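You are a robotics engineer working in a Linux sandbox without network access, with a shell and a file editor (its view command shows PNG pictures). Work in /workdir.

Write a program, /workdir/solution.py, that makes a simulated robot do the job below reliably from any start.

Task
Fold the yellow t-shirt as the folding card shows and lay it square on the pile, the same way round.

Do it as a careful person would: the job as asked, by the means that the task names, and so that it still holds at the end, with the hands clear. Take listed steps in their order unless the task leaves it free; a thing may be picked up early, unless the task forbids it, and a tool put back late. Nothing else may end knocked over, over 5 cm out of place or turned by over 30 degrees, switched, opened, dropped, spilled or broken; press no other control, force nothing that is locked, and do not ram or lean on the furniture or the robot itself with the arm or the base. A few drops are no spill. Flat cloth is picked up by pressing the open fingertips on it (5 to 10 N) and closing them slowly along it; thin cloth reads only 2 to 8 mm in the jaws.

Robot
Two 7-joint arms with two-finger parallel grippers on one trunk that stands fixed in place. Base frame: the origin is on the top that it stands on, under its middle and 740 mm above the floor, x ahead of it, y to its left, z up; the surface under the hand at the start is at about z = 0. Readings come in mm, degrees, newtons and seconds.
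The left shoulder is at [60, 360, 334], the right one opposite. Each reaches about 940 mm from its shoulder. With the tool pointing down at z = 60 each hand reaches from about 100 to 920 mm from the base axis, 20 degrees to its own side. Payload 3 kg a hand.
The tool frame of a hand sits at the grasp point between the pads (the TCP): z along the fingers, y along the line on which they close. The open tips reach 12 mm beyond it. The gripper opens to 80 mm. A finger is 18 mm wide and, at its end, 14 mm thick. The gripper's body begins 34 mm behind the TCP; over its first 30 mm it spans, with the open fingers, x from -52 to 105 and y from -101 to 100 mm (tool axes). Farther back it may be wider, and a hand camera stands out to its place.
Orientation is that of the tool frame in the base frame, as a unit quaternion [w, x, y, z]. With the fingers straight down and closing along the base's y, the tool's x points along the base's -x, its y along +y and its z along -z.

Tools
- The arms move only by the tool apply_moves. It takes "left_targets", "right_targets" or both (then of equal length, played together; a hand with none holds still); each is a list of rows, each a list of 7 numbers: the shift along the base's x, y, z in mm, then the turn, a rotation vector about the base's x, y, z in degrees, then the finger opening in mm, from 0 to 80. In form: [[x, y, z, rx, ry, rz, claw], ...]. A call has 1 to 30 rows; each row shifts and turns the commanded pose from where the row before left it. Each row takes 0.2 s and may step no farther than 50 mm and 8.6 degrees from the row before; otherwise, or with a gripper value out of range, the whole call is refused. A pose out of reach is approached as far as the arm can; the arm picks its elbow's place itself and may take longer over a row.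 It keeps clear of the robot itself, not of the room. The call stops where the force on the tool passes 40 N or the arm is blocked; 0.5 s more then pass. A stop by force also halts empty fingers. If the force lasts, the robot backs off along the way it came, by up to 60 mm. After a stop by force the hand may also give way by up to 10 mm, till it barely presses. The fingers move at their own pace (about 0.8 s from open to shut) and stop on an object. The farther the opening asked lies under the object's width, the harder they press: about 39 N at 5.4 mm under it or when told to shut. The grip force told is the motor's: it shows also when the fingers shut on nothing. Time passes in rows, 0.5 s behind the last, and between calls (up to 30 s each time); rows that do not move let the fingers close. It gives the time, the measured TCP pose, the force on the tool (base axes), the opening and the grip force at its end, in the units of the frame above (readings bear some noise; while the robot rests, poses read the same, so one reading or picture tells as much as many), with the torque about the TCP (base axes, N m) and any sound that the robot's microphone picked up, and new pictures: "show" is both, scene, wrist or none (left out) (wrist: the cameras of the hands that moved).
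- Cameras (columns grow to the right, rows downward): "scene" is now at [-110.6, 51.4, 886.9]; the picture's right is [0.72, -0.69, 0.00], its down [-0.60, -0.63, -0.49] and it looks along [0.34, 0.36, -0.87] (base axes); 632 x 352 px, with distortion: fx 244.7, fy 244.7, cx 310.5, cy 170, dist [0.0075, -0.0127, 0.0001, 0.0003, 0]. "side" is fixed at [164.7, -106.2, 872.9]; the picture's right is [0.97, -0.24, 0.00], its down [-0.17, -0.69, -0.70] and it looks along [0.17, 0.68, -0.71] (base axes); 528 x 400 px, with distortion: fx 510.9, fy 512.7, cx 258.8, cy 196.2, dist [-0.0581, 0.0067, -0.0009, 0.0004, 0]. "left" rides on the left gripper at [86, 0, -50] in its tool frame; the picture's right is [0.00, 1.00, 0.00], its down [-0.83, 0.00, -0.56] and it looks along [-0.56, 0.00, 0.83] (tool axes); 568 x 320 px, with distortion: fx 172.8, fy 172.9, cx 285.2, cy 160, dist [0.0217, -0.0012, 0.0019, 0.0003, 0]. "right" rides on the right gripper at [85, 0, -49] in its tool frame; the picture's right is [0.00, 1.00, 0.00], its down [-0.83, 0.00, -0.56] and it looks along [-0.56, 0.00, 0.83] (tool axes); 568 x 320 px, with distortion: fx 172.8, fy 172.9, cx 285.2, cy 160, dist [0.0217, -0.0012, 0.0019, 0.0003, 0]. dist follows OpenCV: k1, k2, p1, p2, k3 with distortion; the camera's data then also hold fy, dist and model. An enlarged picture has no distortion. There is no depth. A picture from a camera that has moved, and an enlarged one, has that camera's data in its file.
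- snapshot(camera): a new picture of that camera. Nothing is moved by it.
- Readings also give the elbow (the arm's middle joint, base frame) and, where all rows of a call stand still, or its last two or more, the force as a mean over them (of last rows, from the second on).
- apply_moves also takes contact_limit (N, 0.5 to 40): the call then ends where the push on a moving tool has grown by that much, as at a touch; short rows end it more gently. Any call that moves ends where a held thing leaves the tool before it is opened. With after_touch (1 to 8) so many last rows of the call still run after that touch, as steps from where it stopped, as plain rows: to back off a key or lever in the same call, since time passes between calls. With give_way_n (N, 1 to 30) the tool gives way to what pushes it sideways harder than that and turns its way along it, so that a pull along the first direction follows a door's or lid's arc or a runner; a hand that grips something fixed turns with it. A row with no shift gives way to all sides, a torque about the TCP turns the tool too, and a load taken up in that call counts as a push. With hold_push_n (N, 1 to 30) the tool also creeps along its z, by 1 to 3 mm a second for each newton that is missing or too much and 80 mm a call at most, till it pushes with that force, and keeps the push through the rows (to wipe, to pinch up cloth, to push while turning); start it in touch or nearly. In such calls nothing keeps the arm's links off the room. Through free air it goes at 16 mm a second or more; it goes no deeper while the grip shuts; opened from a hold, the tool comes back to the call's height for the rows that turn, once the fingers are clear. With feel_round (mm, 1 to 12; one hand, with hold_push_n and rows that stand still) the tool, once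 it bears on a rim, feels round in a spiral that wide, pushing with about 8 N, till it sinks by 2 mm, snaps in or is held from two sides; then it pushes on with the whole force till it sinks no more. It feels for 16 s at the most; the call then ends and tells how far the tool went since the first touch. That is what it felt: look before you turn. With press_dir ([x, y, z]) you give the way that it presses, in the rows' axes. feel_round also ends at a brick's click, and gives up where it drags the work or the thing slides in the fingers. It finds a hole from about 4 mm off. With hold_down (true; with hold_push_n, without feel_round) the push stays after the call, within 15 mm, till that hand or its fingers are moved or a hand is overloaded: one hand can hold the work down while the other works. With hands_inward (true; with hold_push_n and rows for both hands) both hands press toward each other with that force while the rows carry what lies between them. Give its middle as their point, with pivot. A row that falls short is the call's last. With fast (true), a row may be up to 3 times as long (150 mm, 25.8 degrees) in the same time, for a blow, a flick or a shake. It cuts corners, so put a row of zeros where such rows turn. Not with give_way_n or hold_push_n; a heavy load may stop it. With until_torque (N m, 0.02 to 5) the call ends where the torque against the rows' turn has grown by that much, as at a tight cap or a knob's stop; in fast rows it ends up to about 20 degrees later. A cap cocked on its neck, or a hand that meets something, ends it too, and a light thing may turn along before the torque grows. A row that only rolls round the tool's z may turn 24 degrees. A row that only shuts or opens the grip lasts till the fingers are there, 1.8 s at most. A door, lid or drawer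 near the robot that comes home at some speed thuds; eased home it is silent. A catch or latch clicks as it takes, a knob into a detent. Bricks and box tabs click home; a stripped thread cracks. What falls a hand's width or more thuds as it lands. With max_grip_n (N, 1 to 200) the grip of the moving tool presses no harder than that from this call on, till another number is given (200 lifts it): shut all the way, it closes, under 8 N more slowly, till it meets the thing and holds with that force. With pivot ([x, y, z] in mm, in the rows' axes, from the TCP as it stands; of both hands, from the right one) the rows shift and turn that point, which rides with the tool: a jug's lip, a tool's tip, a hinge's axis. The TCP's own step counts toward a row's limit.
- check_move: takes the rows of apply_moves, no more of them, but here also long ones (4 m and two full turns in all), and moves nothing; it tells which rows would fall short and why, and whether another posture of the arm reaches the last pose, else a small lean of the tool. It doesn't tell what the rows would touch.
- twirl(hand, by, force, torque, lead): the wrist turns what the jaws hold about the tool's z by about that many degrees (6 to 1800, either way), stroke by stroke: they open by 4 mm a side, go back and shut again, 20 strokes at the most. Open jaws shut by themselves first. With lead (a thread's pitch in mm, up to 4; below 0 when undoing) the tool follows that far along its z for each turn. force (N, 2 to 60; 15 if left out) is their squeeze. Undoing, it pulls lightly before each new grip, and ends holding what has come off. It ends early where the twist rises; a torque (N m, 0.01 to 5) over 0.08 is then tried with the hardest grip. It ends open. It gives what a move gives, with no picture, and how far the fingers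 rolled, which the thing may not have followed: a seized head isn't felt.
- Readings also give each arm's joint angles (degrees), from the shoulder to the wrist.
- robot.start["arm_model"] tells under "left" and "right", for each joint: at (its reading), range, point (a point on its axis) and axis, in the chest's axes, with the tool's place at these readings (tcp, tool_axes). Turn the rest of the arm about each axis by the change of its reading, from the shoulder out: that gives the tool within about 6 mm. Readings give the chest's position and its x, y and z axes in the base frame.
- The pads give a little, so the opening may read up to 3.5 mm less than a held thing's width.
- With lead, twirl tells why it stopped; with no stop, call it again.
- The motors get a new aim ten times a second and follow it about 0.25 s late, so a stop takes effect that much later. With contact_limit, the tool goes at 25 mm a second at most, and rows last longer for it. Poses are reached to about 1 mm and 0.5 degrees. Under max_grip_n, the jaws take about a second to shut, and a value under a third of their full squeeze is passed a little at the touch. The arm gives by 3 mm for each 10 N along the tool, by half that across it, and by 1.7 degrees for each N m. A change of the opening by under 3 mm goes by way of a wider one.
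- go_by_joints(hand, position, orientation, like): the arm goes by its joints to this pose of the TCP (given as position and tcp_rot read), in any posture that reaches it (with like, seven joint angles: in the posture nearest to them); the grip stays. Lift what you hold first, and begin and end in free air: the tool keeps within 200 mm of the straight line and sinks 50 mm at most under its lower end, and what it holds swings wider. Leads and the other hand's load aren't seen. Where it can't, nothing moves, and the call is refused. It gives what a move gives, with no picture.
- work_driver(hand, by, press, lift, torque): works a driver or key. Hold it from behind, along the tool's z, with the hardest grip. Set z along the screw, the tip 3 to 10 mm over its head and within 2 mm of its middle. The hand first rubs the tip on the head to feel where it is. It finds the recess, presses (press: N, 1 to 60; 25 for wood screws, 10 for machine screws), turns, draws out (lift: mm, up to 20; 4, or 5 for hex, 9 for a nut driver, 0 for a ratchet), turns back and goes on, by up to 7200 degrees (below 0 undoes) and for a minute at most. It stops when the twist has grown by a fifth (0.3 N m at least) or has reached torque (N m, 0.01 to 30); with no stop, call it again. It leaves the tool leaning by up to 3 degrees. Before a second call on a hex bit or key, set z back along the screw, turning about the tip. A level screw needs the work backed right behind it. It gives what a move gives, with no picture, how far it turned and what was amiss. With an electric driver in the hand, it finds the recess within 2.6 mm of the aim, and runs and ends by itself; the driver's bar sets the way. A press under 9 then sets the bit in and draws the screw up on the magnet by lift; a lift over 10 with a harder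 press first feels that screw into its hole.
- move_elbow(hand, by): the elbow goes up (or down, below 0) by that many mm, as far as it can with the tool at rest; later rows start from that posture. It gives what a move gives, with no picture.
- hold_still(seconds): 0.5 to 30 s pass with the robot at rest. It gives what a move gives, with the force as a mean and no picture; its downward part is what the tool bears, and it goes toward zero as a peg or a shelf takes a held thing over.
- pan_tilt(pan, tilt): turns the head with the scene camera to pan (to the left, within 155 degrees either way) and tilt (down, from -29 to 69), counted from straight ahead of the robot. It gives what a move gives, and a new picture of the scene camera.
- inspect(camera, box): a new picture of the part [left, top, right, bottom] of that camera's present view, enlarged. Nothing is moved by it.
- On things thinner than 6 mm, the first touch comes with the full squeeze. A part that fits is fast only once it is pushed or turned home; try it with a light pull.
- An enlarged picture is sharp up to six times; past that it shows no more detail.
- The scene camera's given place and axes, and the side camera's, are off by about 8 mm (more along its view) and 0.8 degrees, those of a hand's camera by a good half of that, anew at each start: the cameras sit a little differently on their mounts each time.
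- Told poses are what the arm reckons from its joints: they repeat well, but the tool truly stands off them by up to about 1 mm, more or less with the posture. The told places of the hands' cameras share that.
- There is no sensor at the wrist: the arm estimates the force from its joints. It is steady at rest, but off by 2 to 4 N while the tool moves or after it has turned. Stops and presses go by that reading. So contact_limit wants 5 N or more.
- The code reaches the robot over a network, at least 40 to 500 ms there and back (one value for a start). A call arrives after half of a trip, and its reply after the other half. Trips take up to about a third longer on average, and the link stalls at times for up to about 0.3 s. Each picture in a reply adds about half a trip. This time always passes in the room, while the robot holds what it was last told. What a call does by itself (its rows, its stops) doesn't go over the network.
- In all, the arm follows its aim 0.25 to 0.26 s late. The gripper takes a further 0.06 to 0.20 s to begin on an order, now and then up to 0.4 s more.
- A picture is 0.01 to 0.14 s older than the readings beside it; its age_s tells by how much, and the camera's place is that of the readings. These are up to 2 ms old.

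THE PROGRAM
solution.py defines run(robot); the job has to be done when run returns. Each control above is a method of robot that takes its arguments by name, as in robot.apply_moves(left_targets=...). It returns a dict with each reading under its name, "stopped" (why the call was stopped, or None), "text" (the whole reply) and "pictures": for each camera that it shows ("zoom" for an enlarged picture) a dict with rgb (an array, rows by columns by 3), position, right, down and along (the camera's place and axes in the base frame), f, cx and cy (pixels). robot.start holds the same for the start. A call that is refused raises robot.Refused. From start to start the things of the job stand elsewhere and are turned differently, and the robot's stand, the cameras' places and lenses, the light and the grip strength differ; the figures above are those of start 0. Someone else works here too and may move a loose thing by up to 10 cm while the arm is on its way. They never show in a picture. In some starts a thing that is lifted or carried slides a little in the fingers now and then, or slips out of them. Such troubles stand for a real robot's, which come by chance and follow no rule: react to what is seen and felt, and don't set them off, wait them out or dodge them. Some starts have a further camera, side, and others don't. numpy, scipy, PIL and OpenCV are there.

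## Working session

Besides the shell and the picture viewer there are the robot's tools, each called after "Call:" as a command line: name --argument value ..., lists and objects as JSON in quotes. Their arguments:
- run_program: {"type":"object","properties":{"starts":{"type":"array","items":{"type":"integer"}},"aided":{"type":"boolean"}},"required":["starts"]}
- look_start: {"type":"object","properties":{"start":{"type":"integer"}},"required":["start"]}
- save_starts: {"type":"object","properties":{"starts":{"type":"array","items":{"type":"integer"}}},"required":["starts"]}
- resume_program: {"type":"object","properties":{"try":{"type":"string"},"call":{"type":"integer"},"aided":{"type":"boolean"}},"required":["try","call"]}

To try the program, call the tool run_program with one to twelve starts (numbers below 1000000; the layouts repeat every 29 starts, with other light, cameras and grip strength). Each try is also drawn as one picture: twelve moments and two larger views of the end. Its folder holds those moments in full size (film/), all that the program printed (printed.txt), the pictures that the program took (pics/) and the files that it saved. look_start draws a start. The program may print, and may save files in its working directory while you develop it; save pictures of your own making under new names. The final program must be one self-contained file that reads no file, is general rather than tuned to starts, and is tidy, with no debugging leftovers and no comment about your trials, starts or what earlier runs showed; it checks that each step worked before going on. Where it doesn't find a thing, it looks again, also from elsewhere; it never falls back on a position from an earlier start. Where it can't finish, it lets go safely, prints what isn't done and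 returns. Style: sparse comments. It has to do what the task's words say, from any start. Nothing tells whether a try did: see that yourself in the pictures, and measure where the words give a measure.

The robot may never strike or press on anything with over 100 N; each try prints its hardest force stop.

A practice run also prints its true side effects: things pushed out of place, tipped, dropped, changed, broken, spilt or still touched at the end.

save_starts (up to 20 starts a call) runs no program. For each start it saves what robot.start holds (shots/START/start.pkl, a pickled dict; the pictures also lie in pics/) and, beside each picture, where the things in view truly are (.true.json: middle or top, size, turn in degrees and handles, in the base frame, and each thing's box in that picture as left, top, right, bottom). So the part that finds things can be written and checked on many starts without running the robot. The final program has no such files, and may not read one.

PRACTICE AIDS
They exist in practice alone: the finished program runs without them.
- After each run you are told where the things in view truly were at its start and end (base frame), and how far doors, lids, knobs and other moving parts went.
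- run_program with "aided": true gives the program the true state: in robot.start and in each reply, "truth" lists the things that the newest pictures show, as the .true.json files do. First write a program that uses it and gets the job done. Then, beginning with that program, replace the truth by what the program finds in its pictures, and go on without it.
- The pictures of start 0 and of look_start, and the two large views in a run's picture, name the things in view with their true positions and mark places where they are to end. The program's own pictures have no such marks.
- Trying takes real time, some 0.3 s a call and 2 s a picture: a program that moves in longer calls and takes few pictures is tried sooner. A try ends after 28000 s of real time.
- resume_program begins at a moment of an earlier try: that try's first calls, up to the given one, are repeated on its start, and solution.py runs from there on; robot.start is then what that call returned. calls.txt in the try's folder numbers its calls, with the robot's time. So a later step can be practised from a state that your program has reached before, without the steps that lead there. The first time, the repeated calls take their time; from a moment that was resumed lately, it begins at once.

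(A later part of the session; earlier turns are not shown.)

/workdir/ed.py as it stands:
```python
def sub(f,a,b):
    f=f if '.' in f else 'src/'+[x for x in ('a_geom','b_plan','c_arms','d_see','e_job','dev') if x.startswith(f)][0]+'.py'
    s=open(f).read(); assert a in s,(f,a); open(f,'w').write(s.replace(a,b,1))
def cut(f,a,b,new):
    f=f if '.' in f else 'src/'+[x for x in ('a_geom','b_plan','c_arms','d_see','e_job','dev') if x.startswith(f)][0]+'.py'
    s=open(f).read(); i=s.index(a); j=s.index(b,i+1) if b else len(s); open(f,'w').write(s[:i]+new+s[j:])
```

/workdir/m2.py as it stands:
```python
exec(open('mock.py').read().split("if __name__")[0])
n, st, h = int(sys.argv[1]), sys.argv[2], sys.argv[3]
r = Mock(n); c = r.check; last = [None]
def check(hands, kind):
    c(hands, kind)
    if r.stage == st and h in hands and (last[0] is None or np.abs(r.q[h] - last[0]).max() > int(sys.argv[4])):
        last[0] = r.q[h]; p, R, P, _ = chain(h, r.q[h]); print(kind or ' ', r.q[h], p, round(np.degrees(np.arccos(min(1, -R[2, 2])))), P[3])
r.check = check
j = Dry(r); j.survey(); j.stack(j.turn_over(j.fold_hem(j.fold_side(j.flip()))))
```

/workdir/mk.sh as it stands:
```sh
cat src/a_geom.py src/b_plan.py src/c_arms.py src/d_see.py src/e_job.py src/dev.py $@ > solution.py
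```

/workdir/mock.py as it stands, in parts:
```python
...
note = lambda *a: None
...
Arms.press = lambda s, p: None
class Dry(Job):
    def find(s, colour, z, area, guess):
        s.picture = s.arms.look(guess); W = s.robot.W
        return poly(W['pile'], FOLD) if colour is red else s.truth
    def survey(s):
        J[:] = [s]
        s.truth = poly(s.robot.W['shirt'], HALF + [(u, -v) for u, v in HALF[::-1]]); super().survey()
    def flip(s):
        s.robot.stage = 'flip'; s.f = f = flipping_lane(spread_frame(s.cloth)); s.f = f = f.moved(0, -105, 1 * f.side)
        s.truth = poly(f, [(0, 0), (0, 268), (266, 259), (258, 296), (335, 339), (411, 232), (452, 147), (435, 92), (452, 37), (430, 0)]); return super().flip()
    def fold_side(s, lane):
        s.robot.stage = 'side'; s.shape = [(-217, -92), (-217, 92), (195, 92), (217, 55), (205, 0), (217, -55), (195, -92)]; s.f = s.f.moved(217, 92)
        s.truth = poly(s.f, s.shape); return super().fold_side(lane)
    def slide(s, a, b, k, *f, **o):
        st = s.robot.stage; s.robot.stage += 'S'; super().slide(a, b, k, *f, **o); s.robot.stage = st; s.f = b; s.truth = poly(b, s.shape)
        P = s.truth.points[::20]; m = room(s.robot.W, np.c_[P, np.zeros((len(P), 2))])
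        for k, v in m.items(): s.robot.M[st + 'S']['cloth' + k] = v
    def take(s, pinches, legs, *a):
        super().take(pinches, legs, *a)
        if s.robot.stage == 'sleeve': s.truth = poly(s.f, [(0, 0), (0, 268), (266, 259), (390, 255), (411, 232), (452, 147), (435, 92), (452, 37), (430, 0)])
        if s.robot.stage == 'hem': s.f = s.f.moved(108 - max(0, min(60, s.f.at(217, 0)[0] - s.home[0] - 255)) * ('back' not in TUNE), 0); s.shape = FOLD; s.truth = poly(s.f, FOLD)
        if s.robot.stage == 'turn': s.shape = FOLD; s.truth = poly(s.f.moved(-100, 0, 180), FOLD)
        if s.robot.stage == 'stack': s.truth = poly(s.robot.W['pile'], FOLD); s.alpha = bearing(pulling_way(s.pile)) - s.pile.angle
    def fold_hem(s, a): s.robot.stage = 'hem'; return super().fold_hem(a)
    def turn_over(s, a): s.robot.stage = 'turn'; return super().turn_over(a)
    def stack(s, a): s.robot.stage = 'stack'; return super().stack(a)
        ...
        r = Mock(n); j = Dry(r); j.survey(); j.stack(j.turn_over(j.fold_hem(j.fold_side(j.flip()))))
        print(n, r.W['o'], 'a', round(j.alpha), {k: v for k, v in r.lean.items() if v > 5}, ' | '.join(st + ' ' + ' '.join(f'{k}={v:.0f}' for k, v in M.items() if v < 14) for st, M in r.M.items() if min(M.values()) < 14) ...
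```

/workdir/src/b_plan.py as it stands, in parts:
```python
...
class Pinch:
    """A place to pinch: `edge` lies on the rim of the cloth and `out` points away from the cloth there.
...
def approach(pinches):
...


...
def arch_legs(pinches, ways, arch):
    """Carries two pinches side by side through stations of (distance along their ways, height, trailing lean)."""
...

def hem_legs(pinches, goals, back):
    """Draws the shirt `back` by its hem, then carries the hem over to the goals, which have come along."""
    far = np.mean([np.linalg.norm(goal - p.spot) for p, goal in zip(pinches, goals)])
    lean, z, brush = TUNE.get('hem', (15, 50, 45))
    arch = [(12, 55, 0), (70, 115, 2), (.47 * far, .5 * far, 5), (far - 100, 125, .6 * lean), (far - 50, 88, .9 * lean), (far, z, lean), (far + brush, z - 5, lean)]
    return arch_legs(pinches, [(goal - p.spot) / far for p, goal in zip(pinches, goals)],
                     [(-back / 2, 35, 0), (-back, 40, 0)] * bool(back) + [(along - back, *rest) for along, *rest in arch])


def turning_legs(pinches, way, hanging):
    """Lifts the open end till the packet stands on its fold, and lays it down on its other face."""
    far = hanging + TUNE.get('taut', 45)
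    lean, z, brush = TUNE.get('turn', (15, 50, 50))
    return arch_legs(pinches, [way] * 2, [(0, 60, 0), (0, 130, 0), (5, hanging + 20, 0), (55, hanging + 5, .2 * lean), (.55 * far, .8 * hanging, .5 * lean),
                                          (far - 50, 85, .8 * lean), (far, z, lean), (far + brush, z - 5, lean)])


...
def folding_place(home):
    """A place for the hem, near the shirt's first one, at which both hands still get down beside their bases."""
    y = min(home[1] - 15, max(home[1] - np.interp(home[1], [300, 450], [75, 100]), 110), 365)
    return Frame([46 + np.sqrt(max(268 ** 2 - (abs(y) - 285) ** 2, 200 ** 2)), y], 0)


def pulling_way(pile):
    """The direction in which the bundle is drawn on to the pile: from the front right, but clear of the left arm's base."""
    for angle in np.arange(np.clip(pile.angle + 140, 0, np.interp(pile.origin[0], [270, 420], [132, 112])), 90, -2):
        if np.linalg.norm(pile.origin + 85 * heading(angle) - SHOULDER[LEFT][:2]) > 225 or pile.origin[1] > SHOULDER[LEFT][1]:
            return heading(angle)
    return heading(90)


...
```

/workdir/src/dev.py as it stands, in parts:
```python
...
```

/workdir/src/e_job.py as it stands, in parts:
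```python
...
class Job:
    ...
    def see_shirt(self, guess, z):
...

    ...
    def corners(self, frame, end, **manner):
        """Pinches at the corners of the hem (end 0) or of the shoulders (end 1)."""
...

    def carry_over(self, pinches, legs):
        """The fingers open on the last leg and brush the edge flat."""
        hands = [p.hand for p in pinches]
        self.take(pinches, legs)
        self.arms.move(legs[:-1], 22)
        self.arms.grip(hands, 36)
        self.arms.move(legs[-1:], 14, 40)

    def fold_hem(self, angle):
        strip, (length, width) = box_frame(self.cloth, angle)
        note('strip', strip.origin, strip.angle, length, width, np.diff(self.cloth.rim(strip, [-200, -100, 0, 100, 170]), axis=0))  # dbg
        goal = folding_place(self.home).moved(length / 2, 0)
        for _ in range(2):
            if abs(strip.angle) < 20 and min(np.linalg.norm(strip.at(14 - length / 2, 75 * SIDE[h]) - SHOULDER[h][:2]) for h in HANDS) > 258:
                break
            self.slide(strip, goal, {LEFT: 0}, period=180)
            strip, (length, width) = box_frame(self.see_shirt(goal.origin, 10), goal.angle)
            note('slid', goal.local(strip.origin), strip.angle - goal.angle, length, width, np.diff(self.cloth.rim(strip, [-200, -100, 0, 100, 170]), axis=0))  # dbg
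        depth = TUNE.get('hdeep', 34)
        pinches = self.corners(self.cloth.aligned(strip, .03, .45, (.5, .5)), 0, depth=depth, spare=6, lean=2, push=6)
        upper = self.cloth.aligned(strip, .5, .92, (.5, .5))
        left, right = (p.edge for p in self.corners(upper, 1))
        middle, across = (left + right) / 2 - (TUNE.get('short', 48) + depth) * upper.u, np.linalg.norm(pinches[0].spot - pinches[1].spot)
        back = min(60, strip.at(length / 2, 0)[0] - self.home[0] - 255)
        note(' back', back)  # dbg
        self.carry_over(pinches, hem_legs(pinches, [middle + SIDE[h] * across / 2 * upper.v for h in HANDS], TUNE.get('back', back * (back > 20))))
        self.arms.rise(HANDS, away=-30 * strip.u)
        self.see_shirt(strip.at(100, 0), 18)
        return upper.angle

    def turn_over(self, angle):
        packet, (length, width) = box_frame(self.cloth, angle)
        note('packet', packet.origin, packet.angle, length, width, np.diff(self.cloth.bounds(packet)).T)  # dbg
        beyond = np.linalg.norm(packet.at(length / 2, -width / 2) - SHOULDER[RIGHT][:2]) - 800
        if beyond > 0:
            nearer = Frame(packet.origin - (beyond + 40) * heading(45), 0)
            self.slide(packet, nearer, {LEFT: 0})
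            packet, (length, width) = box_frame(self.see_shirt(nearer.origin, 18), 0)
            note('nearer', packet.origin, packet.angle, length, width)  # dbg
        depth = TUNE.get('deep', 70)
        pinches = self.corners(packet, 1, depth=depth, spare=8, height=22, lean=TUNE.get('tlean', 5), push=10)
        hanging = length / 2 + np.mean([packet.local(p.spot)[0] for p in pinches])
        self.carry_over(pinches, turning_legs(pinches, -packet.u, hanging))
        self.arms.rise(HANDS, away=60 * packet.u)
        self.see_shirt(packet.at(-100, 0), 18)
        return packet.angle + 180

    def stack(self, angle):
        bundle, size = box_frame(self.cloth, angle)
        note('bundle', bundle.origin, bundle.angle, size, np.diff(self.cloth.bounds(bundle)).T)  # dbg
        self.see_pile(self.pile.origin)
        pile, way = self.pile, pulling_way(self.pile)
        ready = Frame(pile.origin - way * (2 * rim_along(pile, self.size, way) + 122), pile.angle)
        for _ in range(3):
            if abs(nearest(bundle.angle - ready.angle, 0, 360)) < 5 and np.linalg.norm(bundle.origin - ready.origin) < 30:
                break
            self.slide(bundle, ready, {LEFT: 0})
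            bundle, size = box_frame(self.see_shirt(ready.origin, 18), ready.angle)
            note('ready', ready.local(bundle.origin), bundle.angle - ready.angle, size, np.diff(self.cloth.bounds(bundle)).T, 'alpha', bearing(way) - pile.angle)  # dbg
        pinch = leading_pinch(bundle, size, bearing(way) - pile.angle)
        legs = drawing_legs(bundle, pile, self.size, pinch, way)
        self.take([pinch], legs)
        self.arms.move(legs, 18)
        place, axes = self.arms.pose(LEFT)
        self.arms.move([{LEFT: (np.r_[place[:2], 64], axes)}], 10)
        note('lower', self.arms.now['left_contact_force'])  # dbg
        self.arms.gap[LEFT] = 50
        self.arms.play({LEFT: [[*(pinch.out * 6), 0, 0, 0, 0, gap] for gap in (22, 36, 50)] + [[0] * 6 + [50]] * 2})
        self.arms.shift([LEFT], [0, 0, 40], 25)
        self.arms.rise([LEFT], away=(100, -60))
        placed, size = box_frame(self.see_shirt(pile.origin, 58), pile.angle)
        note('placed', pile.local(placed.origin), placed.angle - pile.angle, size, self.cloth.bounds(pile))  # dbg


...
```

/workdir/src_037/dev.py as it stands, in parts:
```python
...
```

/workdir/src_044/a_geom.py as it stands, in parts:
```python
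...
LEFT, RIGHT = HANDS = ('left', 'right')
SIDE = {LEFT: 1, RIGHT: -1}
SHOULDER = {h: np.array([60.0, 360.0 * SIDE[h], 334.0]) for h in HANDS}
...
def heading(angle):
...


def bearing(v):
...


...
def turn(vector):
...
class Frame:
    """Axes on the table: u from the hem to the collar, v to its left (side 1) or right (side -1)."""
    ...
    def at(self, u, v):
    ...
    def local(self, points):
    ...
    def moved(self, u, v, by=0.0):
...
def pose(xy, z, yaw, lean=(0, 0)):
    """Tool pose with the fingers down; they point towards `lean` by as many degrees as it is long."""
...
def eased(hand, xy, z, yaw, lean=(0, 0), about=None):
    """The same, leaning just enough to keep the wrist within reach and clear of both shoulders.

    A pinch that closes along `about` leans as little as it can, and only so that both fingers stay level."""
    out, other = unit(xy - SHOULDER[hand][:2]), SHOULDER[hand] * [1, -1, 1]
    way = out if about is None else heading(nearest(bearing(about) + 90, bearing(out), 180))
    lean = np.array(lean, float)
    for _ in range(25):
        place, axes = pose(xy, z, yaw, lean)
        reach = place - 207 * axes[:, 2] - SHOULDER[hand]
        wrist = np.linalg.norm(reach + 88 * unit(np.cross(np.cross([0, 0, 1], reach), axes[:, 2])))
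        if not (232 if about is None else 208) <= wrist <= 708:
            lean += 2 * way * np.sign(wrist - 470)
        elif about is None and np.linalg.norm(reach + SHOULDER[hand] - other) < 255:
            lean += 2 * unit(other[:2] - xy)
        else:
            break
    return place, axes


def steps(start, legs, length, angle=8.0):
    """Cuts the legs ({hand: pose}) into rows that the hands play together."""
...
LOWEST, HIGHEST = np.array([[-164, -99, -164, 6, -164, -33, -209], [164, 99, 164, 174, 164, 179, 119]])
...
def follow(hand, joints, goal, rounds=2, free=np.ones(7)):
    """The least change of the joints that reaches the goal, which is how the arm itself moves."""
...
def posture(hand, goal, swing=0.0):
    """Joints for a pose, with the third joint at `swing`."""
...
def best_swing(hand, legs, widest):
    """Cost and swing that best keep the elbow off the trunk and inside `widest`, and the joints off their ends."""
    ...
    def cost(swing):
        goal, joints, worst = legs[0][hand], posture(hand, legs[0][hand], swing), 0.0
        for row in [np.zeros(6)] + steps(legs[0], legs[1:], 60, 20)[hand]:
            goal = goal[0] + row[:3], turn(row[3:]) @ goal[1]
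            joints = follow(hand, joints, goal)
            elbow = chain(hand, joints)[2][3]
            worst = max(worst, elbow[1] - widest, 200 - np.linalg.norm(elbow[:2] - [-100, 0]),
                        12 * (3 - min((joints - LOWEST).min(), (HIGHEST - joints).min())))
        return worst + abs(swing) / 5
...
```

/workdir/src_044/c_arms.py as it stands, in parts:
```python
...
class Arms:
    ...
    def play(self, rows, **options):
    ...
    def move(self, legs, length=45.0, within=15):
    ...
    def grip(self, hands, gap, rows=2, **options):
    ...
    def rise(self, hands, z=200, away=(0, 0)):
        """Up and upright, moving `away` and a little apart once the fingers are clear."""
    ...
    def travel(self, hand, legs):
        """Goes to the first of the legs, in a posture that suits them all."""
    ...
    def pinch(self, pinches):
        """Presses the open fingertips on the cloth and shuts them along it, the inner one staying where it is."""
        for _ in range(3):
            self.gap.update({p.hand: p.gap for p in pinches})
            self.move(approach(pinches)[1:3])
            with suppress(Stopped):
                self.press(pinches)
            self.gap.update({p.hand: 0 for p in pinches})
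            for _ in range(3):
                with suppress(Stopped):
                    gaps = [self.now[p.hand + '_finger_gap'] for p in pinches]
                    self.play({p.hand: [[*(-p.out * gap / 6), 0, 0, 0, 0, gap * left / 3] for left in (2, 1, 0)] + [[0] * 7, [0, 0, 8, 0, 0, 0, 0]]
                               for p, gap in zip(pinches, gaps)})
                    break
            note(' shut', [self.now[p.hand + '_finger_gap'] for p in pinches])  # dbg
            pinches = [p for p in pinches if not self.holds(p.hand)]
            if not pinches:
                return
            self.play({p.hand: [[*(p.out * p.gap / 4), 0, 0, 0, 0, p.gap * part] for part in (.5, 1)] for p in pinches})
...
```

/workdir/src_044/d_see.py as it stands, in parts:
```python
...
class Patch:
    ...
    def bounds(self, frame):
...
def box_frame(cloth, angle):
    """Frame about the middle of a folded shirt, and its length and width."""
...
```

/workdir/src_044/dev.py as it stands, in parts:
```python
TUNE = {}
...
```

View /workdir/pics/s.png

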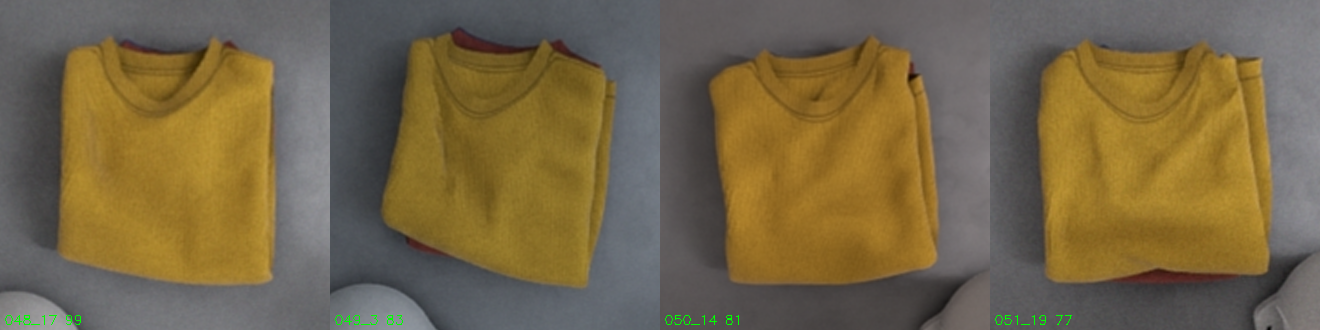

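```bash
cd /workdir && python m2.py 1 hem left 6 | tail -32 | head -24; grep -h "!!" runs/04[2345]*/log.txt | cut -c1-250 | head; cat t4.py | head -40; cat runs/044_start9/log.txt | cut -c1-220 | head -30
```

```text
  [ 123.  -21. -129.  166.  -76.   21.  -22.] [318. 300.  29.] 6 [201. 459. 611.]
  [ 117.  -21. -122.  166.  -56.   25.  -39.] [316. 300.  35.] 12 [193. 465. 613.]
  [ 110.  -23. -114.  167.  -46.   33.  -47.] [294. 300.  40.] 19 [184. 479. 612.]
  [ 100.  -23. -105.  168.  -41.   32.  -53.] [306. 300.  55.] 18 [162. 487. 617.]
  [ 91. -22. -96. 168. -40.  31. -55.] [320. 300.  70.] 15 [143. 487. 623.]
  [ 83. -23. -88. 168. -41.  31. -55.] [335. 300.  85.] 12 [126. 493. 625.]
  [ 76. -25. -83. 168. -42.  31. -54.] [349. 300. 100.] 9 [110. 502. 624.]
  [ 76. -29. -80. 161. -39.  36. -56.] [401. 300. 134.] 8 [106. 516. 617.]
  [ 82. -30. -82. 155. -35.  41. -59.] [438. 300. 154.] 9 [120. 517. 614.]
  [ 89. -28. -89. 151. -33.  41. -61.] [454. 300. 146.] 9 [140. 508. 614.]
  [ 97. -28. -96. 148. -32.  41. -62.] [469. 300. 139.] 10 [159. 503. 610.]
  [ 104.  -28. -102.  144.  -32.   42.  -62.] [485. 300. 132.] 11 [177. 503. 603.]
  [ 110.  -30. -108.  141.  -32.   44.  -62.] [501. 300. 125.] 11 [195. 505. 594.]
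  [ 116.  -33. -114.  136.  -33.   46.  -62.] [517. 300. 113.] 13 [216. 508. 580.]
  [ 125.  -40. -122.  127.  -35.   50.  -62.] [551. 300.  88.] 15 [254. 513. 548.]
  [ 132.  -46. -127.  118.  -37.   53.  -62.] [584. 300.  63.] 16 [285. 512. 516.]
  [ 136.  -51. -130.  111.  -37.   55.  -63.] [612. 300.  49.] 17 [304. 507. 493.]
  [ 140.  -55. -131.  103.  -37.   59.  -64.] [646. 300.  45.] 17 [321. 498. 473.]
  [ 135.  -44. -128.  114.  -42.   50.  -60.] [640. 307.  95.] 6 [287. 493. 528.]
  [ 127.  -32. -121.  121.  -39.   48.  -61.] [626. 323. 160.] 0 [239. 483. 578.]
  [ 119.  -27. -114.  123.  -33.   50.  -66.] [616. 335. 200.] 0 [210. 475. 601.]
J [ 109.  -24. -104.  121.  -29.   55.  -59.] [622. 345. 258.] 2 [184. 472. 615.]
J [100. -21. -93. 119. -26.  59. -52.] [622. 350. 310.] 3 [161. 463. 627.]
J [ 90. -18. -83. 117. -22.  64. -44.] [616. 351. 355.] 4 [142. 449. 637.]
!! refused right it found no way there; nothing moved [400 -430 400] [67 32 0.8 93 -0.2 55 71]
!! [stopped in row 3 (left hand): the arm was blocked (arm near the other arm); the commanded pose is now the measured one] [[309 346 34] [69 15.2 -54 168 87 25 -158]] [[319 198 32] [63 38 1.9 114 2.9 23 -30]]
!! [left hand out of reach, approached as far as the arm can: row 5 (row 5: joint 6, 7 at its end (1 is at the shoulder); short by 21.0 mm and 1.0 degrees)] [[327 250 69] [-37 38 61 142 138 -33 -209]] [[352 104 83] [46 24 11.0 129 4.9 25 -41]]
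!! [right hand out of reach, approached as far as the arm can: row 5 (row 5: joint 6, 7 at its end (1 is at the shoulder); short by 7.0 mm and 0.0 degrees)] [[330 -62 83] [44 18.9 12.4 139 6.1 18.9 -36]] [[335 -212 78] [-31 37 63 140 138 -33 -208]]
!! [left hand out of reach, approached as far as the arm can: row 5 (row 5: joint 6, 7 at its end (1 is at the shoulder); short by 8.0 mm and 0.0 degrees)] [[347 234 78] [-36 37 63 140 138 -33 -209]] [[364 82 83] [45 23 9.6 131 5.8 24 -43]]
!! [left hand out of reach, approached as far as the arm can: row 8 (row 8: joint 6, 7 at its end (1 is at the shoulder); short by 20.0 mm and 0.0 degrees)] [[362 175 107] [-26 32 62 134 146 -33 -208]] [[389 26 120] [29 14.9 19.1 137 6.1 28 -49]]
!! [stopped in row 6 (left hand): the force on the tool passed its limit at 59 N (the readings are from after the stop); the commanded pose is now the measured one] [[361 236 29] [29 15.8 -2.2 168 11.3 -9.6 11.1]] [[400 -430 400] [-11.8 -39 0.1 144 0
!! [left hand out of reach, approached as far as the arm can: row 5 (row 5: the arm would meet the robot's body; short by 15.0 mm and 0.0 degrees)] [[341 348 81] [60 -9.0 -72 174 -43 12.1 -59]] [[333 194 69] [62 34 1.6 114 0.9 30 -28]]
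!! [left hand out of reach, approached as far as the arm can: row 1 (row 1: the arm would meet the robot's body; short by 25.0 mm and 0.0 degrees)] [[342 348 81] [60 -9.1 -72 174 -43 12.2 -59]] [[317 194 57] [64 35 1.3 114 0.1 29 -25]]
!! [left hand out of reach, approached as far as the arm can: row 1 (row 1: the arm would meet the robot's body; short by 20.0 mm and 0.0 degrees)] [[341 348 81] [60 -9.1 -72 174 -43 12.2 -59]] [[309 195 48] [64 36 1.4 115 0.0 28 -25]]
def trial(job, name, x0, y, tilt, yawL, like_sw, keep=0):
    A = job.arms; f = Frame([x0, y], 0); note('==', name, x0, y, tilt, yawL, like_sw, keep)
    def P(u, z, tl, tr, ln=0, aside=0):
        return {LEFT: pose(f.at(u, 75 + aside), z, -90 + yawL, (-ln, -tl)), RIGHT: pose(f.at(u, -75 - aside), z, 90, (-ln, tr))}
    hover = P(130, 150, tilt, 3, 0, 25)
    path = [P(60, 70, tilt, 3), P(14, 32, tilt, 0), P(14, 22, tilt, 0), P(34, 22, tilt, 0), P(50, 55, tilt, 3, keep), P(110, 115, max(tilt, 5), 5, keep), P(175, 150, max(tilt * .7, 7), 7, 8), P(280, 100, 7, 7, 12)]
    try:
        q = posture(LEFT, path[2][LEFT], like_sw)
        for g in (path[1], path[0], hover):
            p0 = chain(LEFT, q)[:2]
            for r in steps({LEFT: p0}, [{LEFT: g[LEFT]}], 8)[LEFT]:
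                p0 = p0[0] + r[:3], turn(r[3:]) @ p0[1]; q = follow(LEFT, q, p0, 3)
        for h, like in ((LEFT, q), (RIGHT, posture(RIGHT, hover[RIGHT], 0))):
            A.heed(job.robot.go_by_joints(hand=h, position=hover[h][0].tolist(), like=like.tolist(), orientation=np.roll(Rotation.from_matrix(hover[h][1]).as_quat(), 1).tolist()))
        note('hover', q, A.now['left_joint angles'])
        for i, g in enumerate(path):
            t = A.now['clock']; A.move([g], 25, 99)
            if i in (2, 3, 5, 7): note(i, A.now['left_joint angles'], np.linalg.norm(A.pose(LEFT)[0] - g[LEFT][0]), A.now['clock'] - t)
    except (Trouble, job.robot.Refused) as e: note('fail', e)
    try: A.move([P(200, 260, 7, 7, 0, 60)], 45, 300)
    except Trouble as e: note('fail2', e)
def run(robot):
    job = Job(robot); job.arms.widest = 600; job.arms.rise(HANDS, 370); job.arms.park_right()
    for a in [('swing', 272, 270, 0, 0, 50), ('swing', 255, 175, 0, 0, 48), ('swing', 272, 270, 0, 0, 40), ('tilt', 268, 275, 15, 15, 0, 10), ('tilt', 250, 180, 15, 15, 0, 10), ('tilt', 250, 180, 15, 0, -10, 15), ('tilt', 243, 104, 15, 15, 0, 10)]:
        trial(job, *a)
== swing 272 270 0 0 50 0
hover [11.9 -14.2 -15.6 166 -8.2 28 -86] [11.7 -14.2 -15.5 166 -8.6 27 -85]
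!! [left hand out of reach, approached as far as the arm can: row 5 (row 5: the arm would meet the robot's body; short by 15.0 mm and 0.0 degrees)] [[341 348 81] [60 -9.0 -72 174 -43 12.1 -59]] [[333 194 69] [62 34 1.6 1
!! [left hand out of reach, approached as far as the arm can: row 1 (row 1: the arm would meet the robot's body; short by 25.0 mm and 0.0 degrees)] [[342 348 81] [60 -9.1 -72 174 -43 12.2 -59]] [[317 194 57] [64 35 1.3 1
!! [left hand out of reach, approached as far as the arm can: row 1 (row 1: the arm would meet the robot's body; short by 20.0 mm and 0.0 degrees)] [[341 348 81] [60 -9.1 -72 174 -43 12.2 -59]] [[309 195 48] [64 36 1.4 1
2 [60 -9.1 -72 174 -43 12.2 -59] 81 1.1
!! [left hand out of reach, approached as far as the arm can: row 1 (row 1: the arm would meet the robot's body; short by 23.0 mm and 0.0 degrees)] [[341 348 81] [60 -9.1 -72 174 -43 12.2 -59]] [[308 195 40] [65 37 0.8 1
3 [60 -9.1 -72 174 -43 12.2 -59] 69 1.0
!! [left hand out of reach, approached as far as the arm can: row 1 (row 1: the arm would meet the robot's body; short by 16.0 mm and 0.0 degrees)] [[341 348 81] [60 -9.1 -72 174 -43 12.2 -59]] [[314 195 47] [64 36 1.6 1
5 [62 -19.6 -73 168 -37 24 -65] 0.7 1.6
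7 [122 -35 -123 128 -30 49 -69] 0.4 1.8
== swing 255 175 0 0 48 0
hover [40 -16.5 -30 167 -17.2 28 -64] [38 -16.4 -28 167 -16.3 28 -64]
!! [left hand out of reach, approached as far as the arm can: row 1 (row 1: the arm would meet the other arm; short by 19.0 mm and 0.0 degrees) right hand out of reach, approached as far as the arm can: row 1 (row 1: the
!! [left hand out of reach, approached as far as the arm can: row 1 (row 1: the arm would meet the other arm; short by 15.0 mm and 0.0 degrees) right hand out of reach, approached as far as the arm can: row 1 (row 1: the
fail stopped in row 1 (left hand): the arm was blocked (arm near the other arm); the commanded pose is now the measured one
== swing 272 270 0 0 40 0
hover [7.4 -14.0 -10.5 166 -5.5 27 -88] [7.6 -13.9 -10.7 166 -5.8 27 -87]
!! [left hand out of reach, approached as far as the arm can: row 5 (row 5: the arm would meet the robot's body; short by 15.0 mm and 0.0 degrees)] [[342 349 81] [61 -9.0 -72 174 -42 12.7 -60]] [[332 194 71] [62 33 1.7 1
!! [left hand out of reach, approached as far as the arm can: row 1 (row 1: the arm would meet the robot's body; short by 25.0 mm and 0.0 degrees)] [[342 349 81] [61 -9.0 -72 174 -42 12.8 -60]] [[316 195 58] [64 35 1.3 1
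!! [left hand out of reach, approached as far as the arm can: row 1 (row 1: the arm would meet the robot's body; short by 20.0 mm and 0.0 degrees)] [[342 349 81] [60 -9.0 -72 174 -42 12.8 -60]] [[308 195 48] [64 36 1.3 1
2 [60 -9.0 -72 174 -42 12.8 -60] 82 1.0
!! [left hand out of reach, approached as far as the arm can: row 1 (row 1: the arm would meet the robot's body; short by 23.0 mm and 0.0 degrees)] [[342 349 81] [60 -9.0 -72 174 -42 12.8 -60]] [[308 195 40] [64 37 1.3 1
3 [60 -9.0 -72 174 -42 12.8 -60] 69 1.0
!! [left hand out of reach, approached as far as the arm can: row 1 (row 1: the arm would meet the robot's body; short by 17.0 mm and 0.0 degrees)] [[342 349 81] [60 -9.0 -72 174 -42 12.8 -60]] [[315 195 48] [64 36 1.5 1
5 [61 -19.7 -72 168 -38 23 -65] 0.6 1.7
7 [122 -35 -123 129 -30 48 -70] 0.3 1.8
== tilt 268 275 15 15 0 10
hover [-3.0 -13.2 -2.9 165 27 33 -104] [-1.9 -13.2 -4.2 165 27 33 -104]
2 [5.2 11.2 5.1 169 99 14.0 -164] 0.5 1.8
```

```bash
cd /workdir && python - <<'E'
from ed import *
sub('a',"""                        12 * (3 - min((joints - LOWEST).min(), (HIGHEST - joints).min())))""",
"""                        12 * (2 - min((joints - LOWEST).min(), (HIGHEST - joints).min())),
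                        2 * min(abs(joints[4]) - 20, 4 * (joints[3] - 160)))""")
cut('b','def hem_legs','def turning_legs','''def hem_legs(pinches, goals, back):
    """Draws the shirt `back` by its hem, first along the table and then by lifting, and carries the hem over to the goals."""
    far = np.mean([np.linalg.norm(goal - p.spot) for p, goal in zip(pinches, goals)])
    lean, z, brush = TUNE.get('hem', (15, 50, 45))
    low = max(back - 65, 0)
    lift = [(45 - low, 125, 0), (65 - low, 143 + 1.2 * (back - low), 2)] if back else [(70, 115, 2)]
    arch = [(.47 * far, .5 * far, 5), (far - 100, 125, .6 * lean), (far - 50, 88, .9 * lean), (far, z, lean), (far + brush, z - 5, lean)]
    return arch_legs(pinches, [(goal - p.spot) / far for p, goal in zip(pinches, goals)],
                     [(12 - low, 55, 0)] + lift + [(along - back, *rest) for along, *rest in arch])


''')
sub('b',"TUNE.get('turn', (15, 50, 50))","TUNE.get('turn', (15, 50, 72))")
sub('b',"min(home[1] - 15, max(home[1] - np.interp(home[1], [300, 450], [75, 100]), 110), 365)","min(home[1] - 15, max(home[1] - 75, 110), 352)")
cut('c',"                    gaps = [self.now[p.hand","                    break","""                    gaps = [self.now[p.hand + '_finger_gap'] for p in pinches]
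                    n = int(max(gaps) / 13) + 1
                    self.play({p.hand: [[*(-p.out * gap / 2 / n), 0, 0, 0, 0, gap * left / n] for left in range(n)[::-1]] + [[0] * 7, [0, 0, 8, 0, 0, 0, 0]]
                               for p, gap in zip(pinches, gaps)})
""")
cut('e',"        middle, across = (left","        self.arms.rise(HANDS, away=-30","""        middle, across = (left + right) / 2 - (TUNE.get('short', 45) + depth) * upper.u - TUNE.get('aside', 8) * upper.v, np.linalg.norm(pinches[0].spot - pinches[1].spot)
        goals = [middle + SIDE[h] * across / 2 * upper.v for h in HANDS]
        back = min(105, max(strip.at(length / 2, 0)[0] - self.home[0] - 255, beyond_reach(goals[1])))
        note(' back', back, 'collar', strip.at(length / 2, 0))  # dbg
        self.carry_over(pinches, hem_legs(pinches, goals, back * (back > 20)))
""")
sub('b',"def pulling_way",'''def beyond_reach(xy):
    """How much nearer along x a place must be for the upright right hand."""
    return xy[0] - SHOULDER[RIGHT][0] - np.sqrt(max(798 ** 2 - (xy[1] - SHOULDER[RIGHT][1]) ** 2, 0))


def pulling_way''')
cut('e',"        beyond = np.linalg","            self.slide(packet","""        beyond = beyond_reach(packet.at(length / 2 - 40, -75))
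        if beyond > 15:
            nearer = Frame(packet.origin - [beyond + 5, 0], 0)
""")
sub('e',"depth = TUNE.get('deep', 70)","depth = np.clip(54 + 1.5 * (length - 228), 54, 68)")
sub('e',"""        note('placed', pile.local(placed.origin), placed.angle - pile.angle, size, self.cloth.bounds(pile))  # dbg
""","""        note('placed', pile.local(placed.origin), placed.angle - pile.angle, size, self.cloth.bounds(pile)); corners(self)  # dbg
        self.smooth(place[:2] - TUNE.get('inside', 0) * way, bearing(pinch.out))
        placed, size = box_frame(self.see_shirt(pile.origin, 58), pile.angle)
        note('after', pile.local(placed.origin), placed.angle - pile.angle, size, self.cloth.bounds(pile))  # dbg

    def smooth(self, xy, angle):
        \"\"\"Presses the fingertips on the top of the pile and spreads them across `angle`.\"\"\"
        z, gap = TUNE.get('smooth', (64, 30))
        plans = [[{LEFT: eased(LEFT, xy, height, yaw, about=heading(angle + 90) if height == z else None)} for height in (200, 125, z)] for yaw in (angle, angle + 180)]
        legs = min(plans, key=lambda plan: best_swing(LEFT, plan, self.arms.widest)[0])
        self.arms.travel(LEFT, legs)
        self.arms.grip([LEFT], gap)
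        self.arms.move(legs[1:], 20)
        note('  f', self.arms.now['left_contact_force'][2], self.arms.pose(LEFT)[0][2] - z)  # dbg
        self.arms.gap[LEFT] = 80
        self.arms.play({LEFT: [[0] * 6 + [g] for g in np.linspace(gap, 80, 6)[1:]]})
        self.arms.move(legs[1::-1])
""")
sub('e',"        self.arms.move(legs[:-1], 22)\n","        note('  j', *[np.round(self.arms.now[h + '_joint angles']) for h in HANDS] * (pinches[0].depth < 45))  # dbg\n        self.arms.move(legs[:-1], 22)\n")
open('src/dev.py','a').write("def corners(job): pass\n")
s=open('mock.py').read().replace("s.f = s.f.moved(108 - max(0, min(60, s.f.at(217, 0)[0] - s.home[0] - 255)) * ('back' not in TUNE), 0);","s.f = s.f.moved(108 - BACK[0], 0);").replace("class Dry(Job):","BACK = [0]; _hl = hem_legs\ndef hem_legs(p, g, b): BACK[0] = b; return _hl(p, g, b)\nclass Dry(Job):\n    def smooth(s, *a): s.robot.stage = 'smooth'; super().smooth(*a)").replace("'a', round(j.alpha),","'a', round(j.alpha), 'back', round(BACK[0]),")
open('mock.py','w').write(s)
E
(echo 2 25 6 27 1 9 17 3 0 7 | xargs -n1 -P2 python mock.py) 2>&1 | tail -20;  python m2.py 1 hem left 8 | grep -v ^J | tail -22 | head -14
```

```text
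Traceback (most recent call last):
  File "/workdir/mock.py", line 81, in <module>
    r = Mock(n); j = Dry(r); j.survey(); j.stack(j.turn_over(j.fold_hem(j.fold_side(j.flip()))))
                                                 ~~~~~~~~~~~^^^^^^^^^^^^^^^^^^^^^^^^^^^^^^^^^^^
  File "/workdir/mock.py", line 77, in turn_over
    def turn_over(s, a): s.robot.stage = 'turn'; return super().turn_over(a)
                                                        ~~~~~~~~~~~~~~~~~^^^
  File "<string>", line 160, in turn_over
  File "<string>", line 120, in carry_over
TypeError: can't multiply sequence by non-int of type 'numpy.bool'
Traceback (most recent call last):
  File "/workdir/mock.py", line 81, in <module>
    r = Mock(n); j = Dry(r); j.survey(); j.stack(j.turn_over(j.fold_hem(j.fold_side(j.flip()))))
                                                 ~~~~~~~~~~~^^^^^^^^^^^^^^^^^^^^^^^^^^^^^^^^^^^
  File "/workdir/mock.py", line 77, in turn_over
    def turn_over(s, a): s.robot.stage = 'turn'; return super().turn_over(a)
                                                        ~~~~~~~~~~~~~~~~~^^^
  File "<string>", line 160, in turn_over
  File "<string>", line 120, in carry_over
TypeError: can't multiply sequence by non-int of type 'numpy.bool'
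  [ 15.  14.   0. 141.  -0.  24.  16.] [522. 231.  97.] 0 [212. 318. 620.]
  [ 14.   5.  -1. 142.   0.  33.  14.] [522. 248. 160.] 0 [164. 335. 642.]
  [ 21. -19. -15. 172.  -8.  40. -75.] [318. 320. 132.] 13 [ 40. 390. 659.]
  [ 24. -10. -14. 172.  -6.  32. -75.] [318. 310.  99.] 14 [ 90. 369. 659.]
  [ 27.  -0. -14. 170.  -1.  24. -76.] [318. 300.  65.] 14 [139. 342. 650.]
  [ 29.   6. -17. 173. -12.   8. -66.] [319. 300.  40.] 8 [171. 325. 639.]
  [ 48.  19. -35. 174. -25. -11. -50.] [318. 300.  16.] 6 [207. 267. 610.]
  [ 24.   9. -17. 172. -24.   1. -59.] [335. 300.  40.] 3 [184. 330. 634.]
  [ -6.   5.  16. 170.  -3.   9. -77.] [350. 300.  55.] 4 [166. 348. 643.]
  [-10.   0.  23. 170.   8.  12. -85.] [359. 299.  73.] 3 [143. 343. 649.]
  [ -9.  -7.  23. 169.  19.  19. -94.] [375. 299. 108.] 3 [ 99. 333. 657.]
  [ -8. -14.  21. 167.  22.  27. -97.] [388. 299. 143.] 5 [ 61. 330. 659.]
  [ -9. -20.  20. 164.  22.  37. -98.] [398. 298. 179.] 6 [ 32. 328. 658.]
  [-11. -11.  20. 158.  19.  37. -97.] [427. 298. 169.] 8 [ 78. 335. 659.]Traceback (most recent call last):
  File "/workdir/m2.py", line 9, in <module>
    j = Dry(r); j.survey(); j.stack(j.turn_over(j.fold_hem(j.fold_side(j.flip()))))
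                                    ~~~~~~~~~~~^^^^^^^^^^^^^^^^^^^^^^^^^^^^^^^^^^^
  File "<string>", line 77, in turn_over
  File "<string>", line 160, in turn_over
  File "<string>", line 120, in carry_over
TypeError: can't multiply sequence by non-int of type 'numpy.bool'
```

```bash
cd /workdir && python - <<'E'
from ed import *
sub('a',"2 * min(abs(joints[4]) - 20, 4 * (joints[3] - 160)))","2 * min(abs(joints[2]) - 45, 4 * (joints[3] - 160)))")
sub('a',"(232 if about is None else 208)","(236 if about is None else 208)")
sub('b',"268 ** 2 - (abs(y)","286 ** 2 - (abs(y)")
sub('e',"for h in HANDS) > 258:","for h in HANDS) > 274:")
sub('e',"* (pinches[0].depth < 45))","* bool(pinches[0].depth < 45))")
E
(echo 2 25 6 27 1 9 17 3 0 7 | xargs -n1 -P2 python mock.py) 2>&1 | tail -20;  python m2.py 1 hem left 8 | grep -v ^J | tail -22 | head -12
```

```text
                                                      ~~~~~~~~~~~~~~~~^^^
  File "<string>", line 143, in fold_hem
  File "<string>", line 123, in carry_over
  File "<string>", line 35, in move
Trouble: a pose is out of reach
Traceback (most recent call last):
  File "/workdir/mock.py", line 81, in <module>
    r = Mock(n); j = Dry(r); j.survey(); j.stack(j.turn_over(j.fold_hem(j.fold_side(j.flip()))))
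                                                             ~~~~~~~~~~^^^^^^^^^^^^^^^^^^^^^^^
  File "/workdir/mock.py", line 76, in fold_hem
    def fold_hem(s, a): s.robot.stage = 'hem'; return super().fold_hem(a)
                                                      ~~~~~~~~~~~~~~~~^^^
  File "<string>", line 143, in fold_hem
  File "<string>", line 123, in carry_over
  File "<string>", line 35, in move
Trouble: a pose is out of reach
17 [   0. -100.] a 90 back 0 {'stackl': 9} flip lwallJ=-4 lpole=-7 | side lpile=13 rcard=-4 | hem arms=0 lfront=13 rfront=13 | turn lfrontJ=10 rfrontJ=10 lfront=10 rfront=10 | smooth ljoint=11
3 [   0. -100.] a 96 back 0 {'stackl': 9} flip lwallJ=-4 lpole=-7 rcard=3 | side lpile=11 rcard=2 | hem arms=0 lfront=13 rfront=13 | turn lfrontJ=10 rfrontJ=10 lfront=10 rfront=10 | smooth ljoint=13
0 [  0. 450.] a 132 back 105 {'turnr': 11, 'stackl': 9} hem arms=7 ljoint=13 rleaf=-8 | turn rleafJ=9
7 [-50. 450.] a 132 back 105 {'turnr': 11, 'stackl': 9} flip rfan=11 | side rleafJ=6 rleaf=8 | hemS clothfront=-16 | hem arms=6 ljoint=10 rfrontJ=-16 rleaf=-19 | turn rleafJ=8 rfrontJ=7 rfan=13 rleaf=8
  [ 13.   7.  -0. 139.   0.  34.  13.] [540. 248. 160.] 0 [177. 332. 638.]
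  [-22. -28.  34. 169.  21.  47. -99.] [338. 330. 166.] 10 [ -5. 285. 645.]
  [-23. -20.  38. 170.  20.  38. -96.] [338. 320. 133.] 10 [ 36. 295. 653.]
  [-27. -11.  42. 170.  16.  29. -90.] [338. 310.  99.] 10 [ 87. 311. 656.]
  [-34.   1.  45. 169.  -4.  20. -74.] [338. 300.  65.] 10 [147. 348. 649.]
  [-19.   9.  20. 170. -38.   7. -51.] [338. 300.  41.] 4 [189. 374. 634.]
  [ 24.  21. -27. 159. -92. -10.   0.] [338. 301.  18.] 1 [243. 321. 601.]
  [ 35.  23. -38. 158. -99. -14.   9.] [339. 302.  25.] 2 [240. 295. 599.]
  [  48.   28.  -50.  151. -111.  -23.   25.] [354. 301.  40.] 1 [238. 255. 587.]
  [  56.   31.  -58.  145. -120.  -33.   37.] [378. 299.  73.] 2 [230. 234. 583.]
  [  62.   30.  -67.  139. -128.  -41.   45.] [403. 299. 125.] 4 [214. 232. 592.]
  [  68.   28.  -75.  134. -135.  -50.   52.] [415. 299. 181.] 6 [197. 234. 603.]Traceback (most recent call last):
  File "/workdir/m2.py", line 9, in <module>
    j = Dry(r); j.survey(); j.stack(j.turn_over(j.fold_hem(j.fold_side(j.flip()))))
                                                ~~~~~~~~~~^^^^^^^^^^^^^^^^^^^^^^^
  File "<string>", line 76, in fold_hem
  File "<string>", line 143, in fold_hem
  File "<string>", line 123, in carry_over
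  File "<string>", line 35, in move
Trouble: a pose is out of reach
```

```bash
cd /workdir && cat > m4.py <<'E'
exec(open('off.py').read()); exec(open('src/b_plan.py').read()); TUNE = {}
def legs_for(x0, y, back, lean=2):
    f = Frame([x0, y], 0); P = [Pinch(h, f.at(0, 75 * SIDE[h]), -f.u, -90 * SIDE[h], 34, 6, lean=lean) for h in HANDS]
    return approach(P) + hem_legs(P, [f.at(340, 75 * SIDE[h]) for h in HANDS], back)
for a in sys.argv[1:]:
    x0, y, back = map(float, a.split(',')); legs = legs_for(x0, y, back); print(a, round(np.linalg.norm([x0 + 14 - 60, y + 75 - 360])))
    for sw in range(-75, 76, 15):
        out = []
        for ln in (8, 45):
            g = legs[0][LEFT]; q = posture(LEFT, g, sw); Q = [q]
            for r in steps({LEFT: g}, [{LEFT: l[LEFT]} for l in legs[1:]], ln)[LEFT]:
                g = g[0] + r[:3], turn(r[3:]) @ g[1]; q = follow(LEFT, q, g, 2); Q.append(q)
            Q = np.array(Q); risk = (Q[:, 3] - 9 * (np.abs(np.abs(Q[:, 2]) - 92) / 20) ** 2).max()
            out.append(f'j4 {Q[:,3].max():.0f} j6 {Q[:,5].min():.0f} j3 {Q[:,2].min():.0f}..{Q[:,2].max():.0f} j5 {Q[:,4].min():.0f}..{Q[:,4].max():.0f} risk {risk:.0f}')
        print(' ', sw, ' | '.join(out))
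E
python m4.py 326,225,60 275,130,0 250,104,0
```

```text
326,225,60 286
  -75 j4 167 j6 93 j3 -119..-74 j5 -122..-75 risk 163 | j4 167 j6 94 j3 -119..-74 j5 -123..-75 risk 163
  -60 j4 167 j6 20 j3 -130..-60 j5 -100..-41 risk 166 | j4 167 j6 14 j3 -139..-60 j5 -99..-15 risk 166
  -45 j4 170 j6 0 j3 -63..-4 j5 -34..99 risk 150 | j4 170 j6 -2 j3 -63..4 j5 -34..91 risk 151
  -30 j4 171 j6 -12 j3 -34..25 j5 -21..51 risk 95 | j4 171 j6 -11 j3 -44..27 j5 -21..51 risk 98
  -15 j4 172 j6 -11 j3 -15..7 j5 -10..15 risk 37 | j4 172 j6 -11 j3 -15..10 j5 -10..19 risk 37
  0 j4 172 j6 -11 j3 -8..29 j5 -15..22 risk 77 | j4 172 j6 -11 j3 -10..36 j5 -16..26 risk 93
  15 j4 171 j6 -12 j3 -25..54 j5 -46..33 risk 135 | j4 171 j6 -12 j3 -28..59 j5 -49..36 risk 136
  30 j4 170 j6 -4 j3 -11..70 j5 -99..40 risk 156 | j4 170 j6 -5 j3 -17..70 j5 -85..41 risk 150
  45 j4 171 j6 5 j3 16..123 j5 -98..35 risk 170 | j4 173 j6 4 j3 12..87 j5 -89..59 risk 168
  60 j4 167 j6 30 j3 60..128 j5 47..101 risk 165 | j4 167 j6 24 j3 59..138 j5 27..100 risk 165
  75 j4 167 j6 93 j3 72..119 j5 74..122 risk 163 | j4 167 j6 94 j3 71..120 j5 74..123 risk 163
275,130,0 277
  -75 j4 168 j6 94 j3 -120..-75 j5 -124..-69 risk 163 | j4 168 j6 95 j3 -121..-75 j5 -124..-69 risk 163
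  -60 j4 167 j6 24 j3 -128..-60 j5 -101..-44 risk 166 | j4 167 j6 17 j3 -134..-60 j5 -101..-27 risk 165
  -45 j4 170 j6 -3 j3 -63..4 j5 -32..104 risk 151 | j4 171 j6 -8 j3 -65..17 j5 -32..86 risk 153
  -30 j4 172 j6 -13 j3 -35..20 j5 -20..39 risk 96 | j4 172 j6 -12 j3 -35..23 j5 -20..40 risk 96
  -15 j4 173 j6 -12 j3 -15..2 j5 -10..17 risk 37 | j4 173 j6 -12 j3 -15..3 j5 -10..18 risk 38
  0 j4 173 j6 -12 j3 -16..30 j5 -24..19 risk 81 | j4 173 j6 -12 j3 -20..23 j5 -25..17 risk 59
  15 j4 171 j6 -14 j3 -36..51 j5 -62..24 risk 130 | j4 172 j6 -12 j3 -37..43 j5 -60..23 risk 114
  30 j4 171 j6 -1 j3 -5..58 j5 -102..27 risk 141 | j4 171 j6 -5 j3 -16..56 j5 -92..27 risk 135
  45 j4 171 j6 -1 j3 45..178 j5 -1..103 risk 169 | j4 177 j6 -2 j3 45..191 j5 -3..33 risk 172
  60 j4 167 j6 31 j3 60..127 j5 43..102 risk 166 | j4 167 j6 26 j3 60..135 j5 41..101 risk 165
  75 j4 168 j6 90 j3 75..120 j5 67..121 risk 163 | j4 168 j6 92 j3 75..121 j5 67..122 risk 163
250,104,0 273
  -75 j4 169 j6 95 j3 -121..-75 j5 -124..-67 risk 163 | j4 169 j6 96 j3 -121..-75 j5 -125..-67 risk 163
  -60 j4 167 j6 25 j3 -127..-60 j5 -102..-43 risk 166 | j4 168 j6 20 j3 -133..-60 j5 -101..-29 risk 166
  -45 j4 171 j6 -4 j3 -64..7 j5 -32..106 risk 152 | j4 172 j6 -11 j3 -65..26 j5 -32..73 risk 154
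  -30 j4 172 j6 -13 j3 -38..18 j5 -20..38 risk 97 | j4 173 j6 -13 j3 -35..22 j5 -20..36 risk 97
  -15 j4 174 j6 -12 j3 -15..3 j5 -10..20 risk 38 | j4 174 j6 -12 j3 -15..0 j5 -10..22 risk 38
  0 j4 173 j6 -12 j3 -19..30 j5 -28..21 risk 82 | j4 173 j6 -12 j3 -23..16 j5 -29..18 risk 65
  15 j4 172 j6 -15 j3 -40..50 j5 -68..27 risk 128 | j4 172 j6 -11 j3 -39..37 j5 -64..25 risk 105
  30 j4 171 j6 -0 j3 -4..55 j5 -103..29 risk 137 | j4 172 j6 -4 j3 -16..48 j5 -95..30 risk 122
  45 j4 171 j6 -3 j3 45..183 j5 -5..105 risk 171 | j4 178 j6 -2 j3 45..176 j5 -5..33 risk 178
  60 j4 167 j6 31 j3 60..127 j5 42..102 risk 166 | j4 167 j6 26 j3 60..135 j5 39..102 risk 166
  75 j4 168 j6 88 j3 75..119 j5 64..120 risk 163 | j4 168 j6 89 j3 75..120 j5 64..121 risk 163
```

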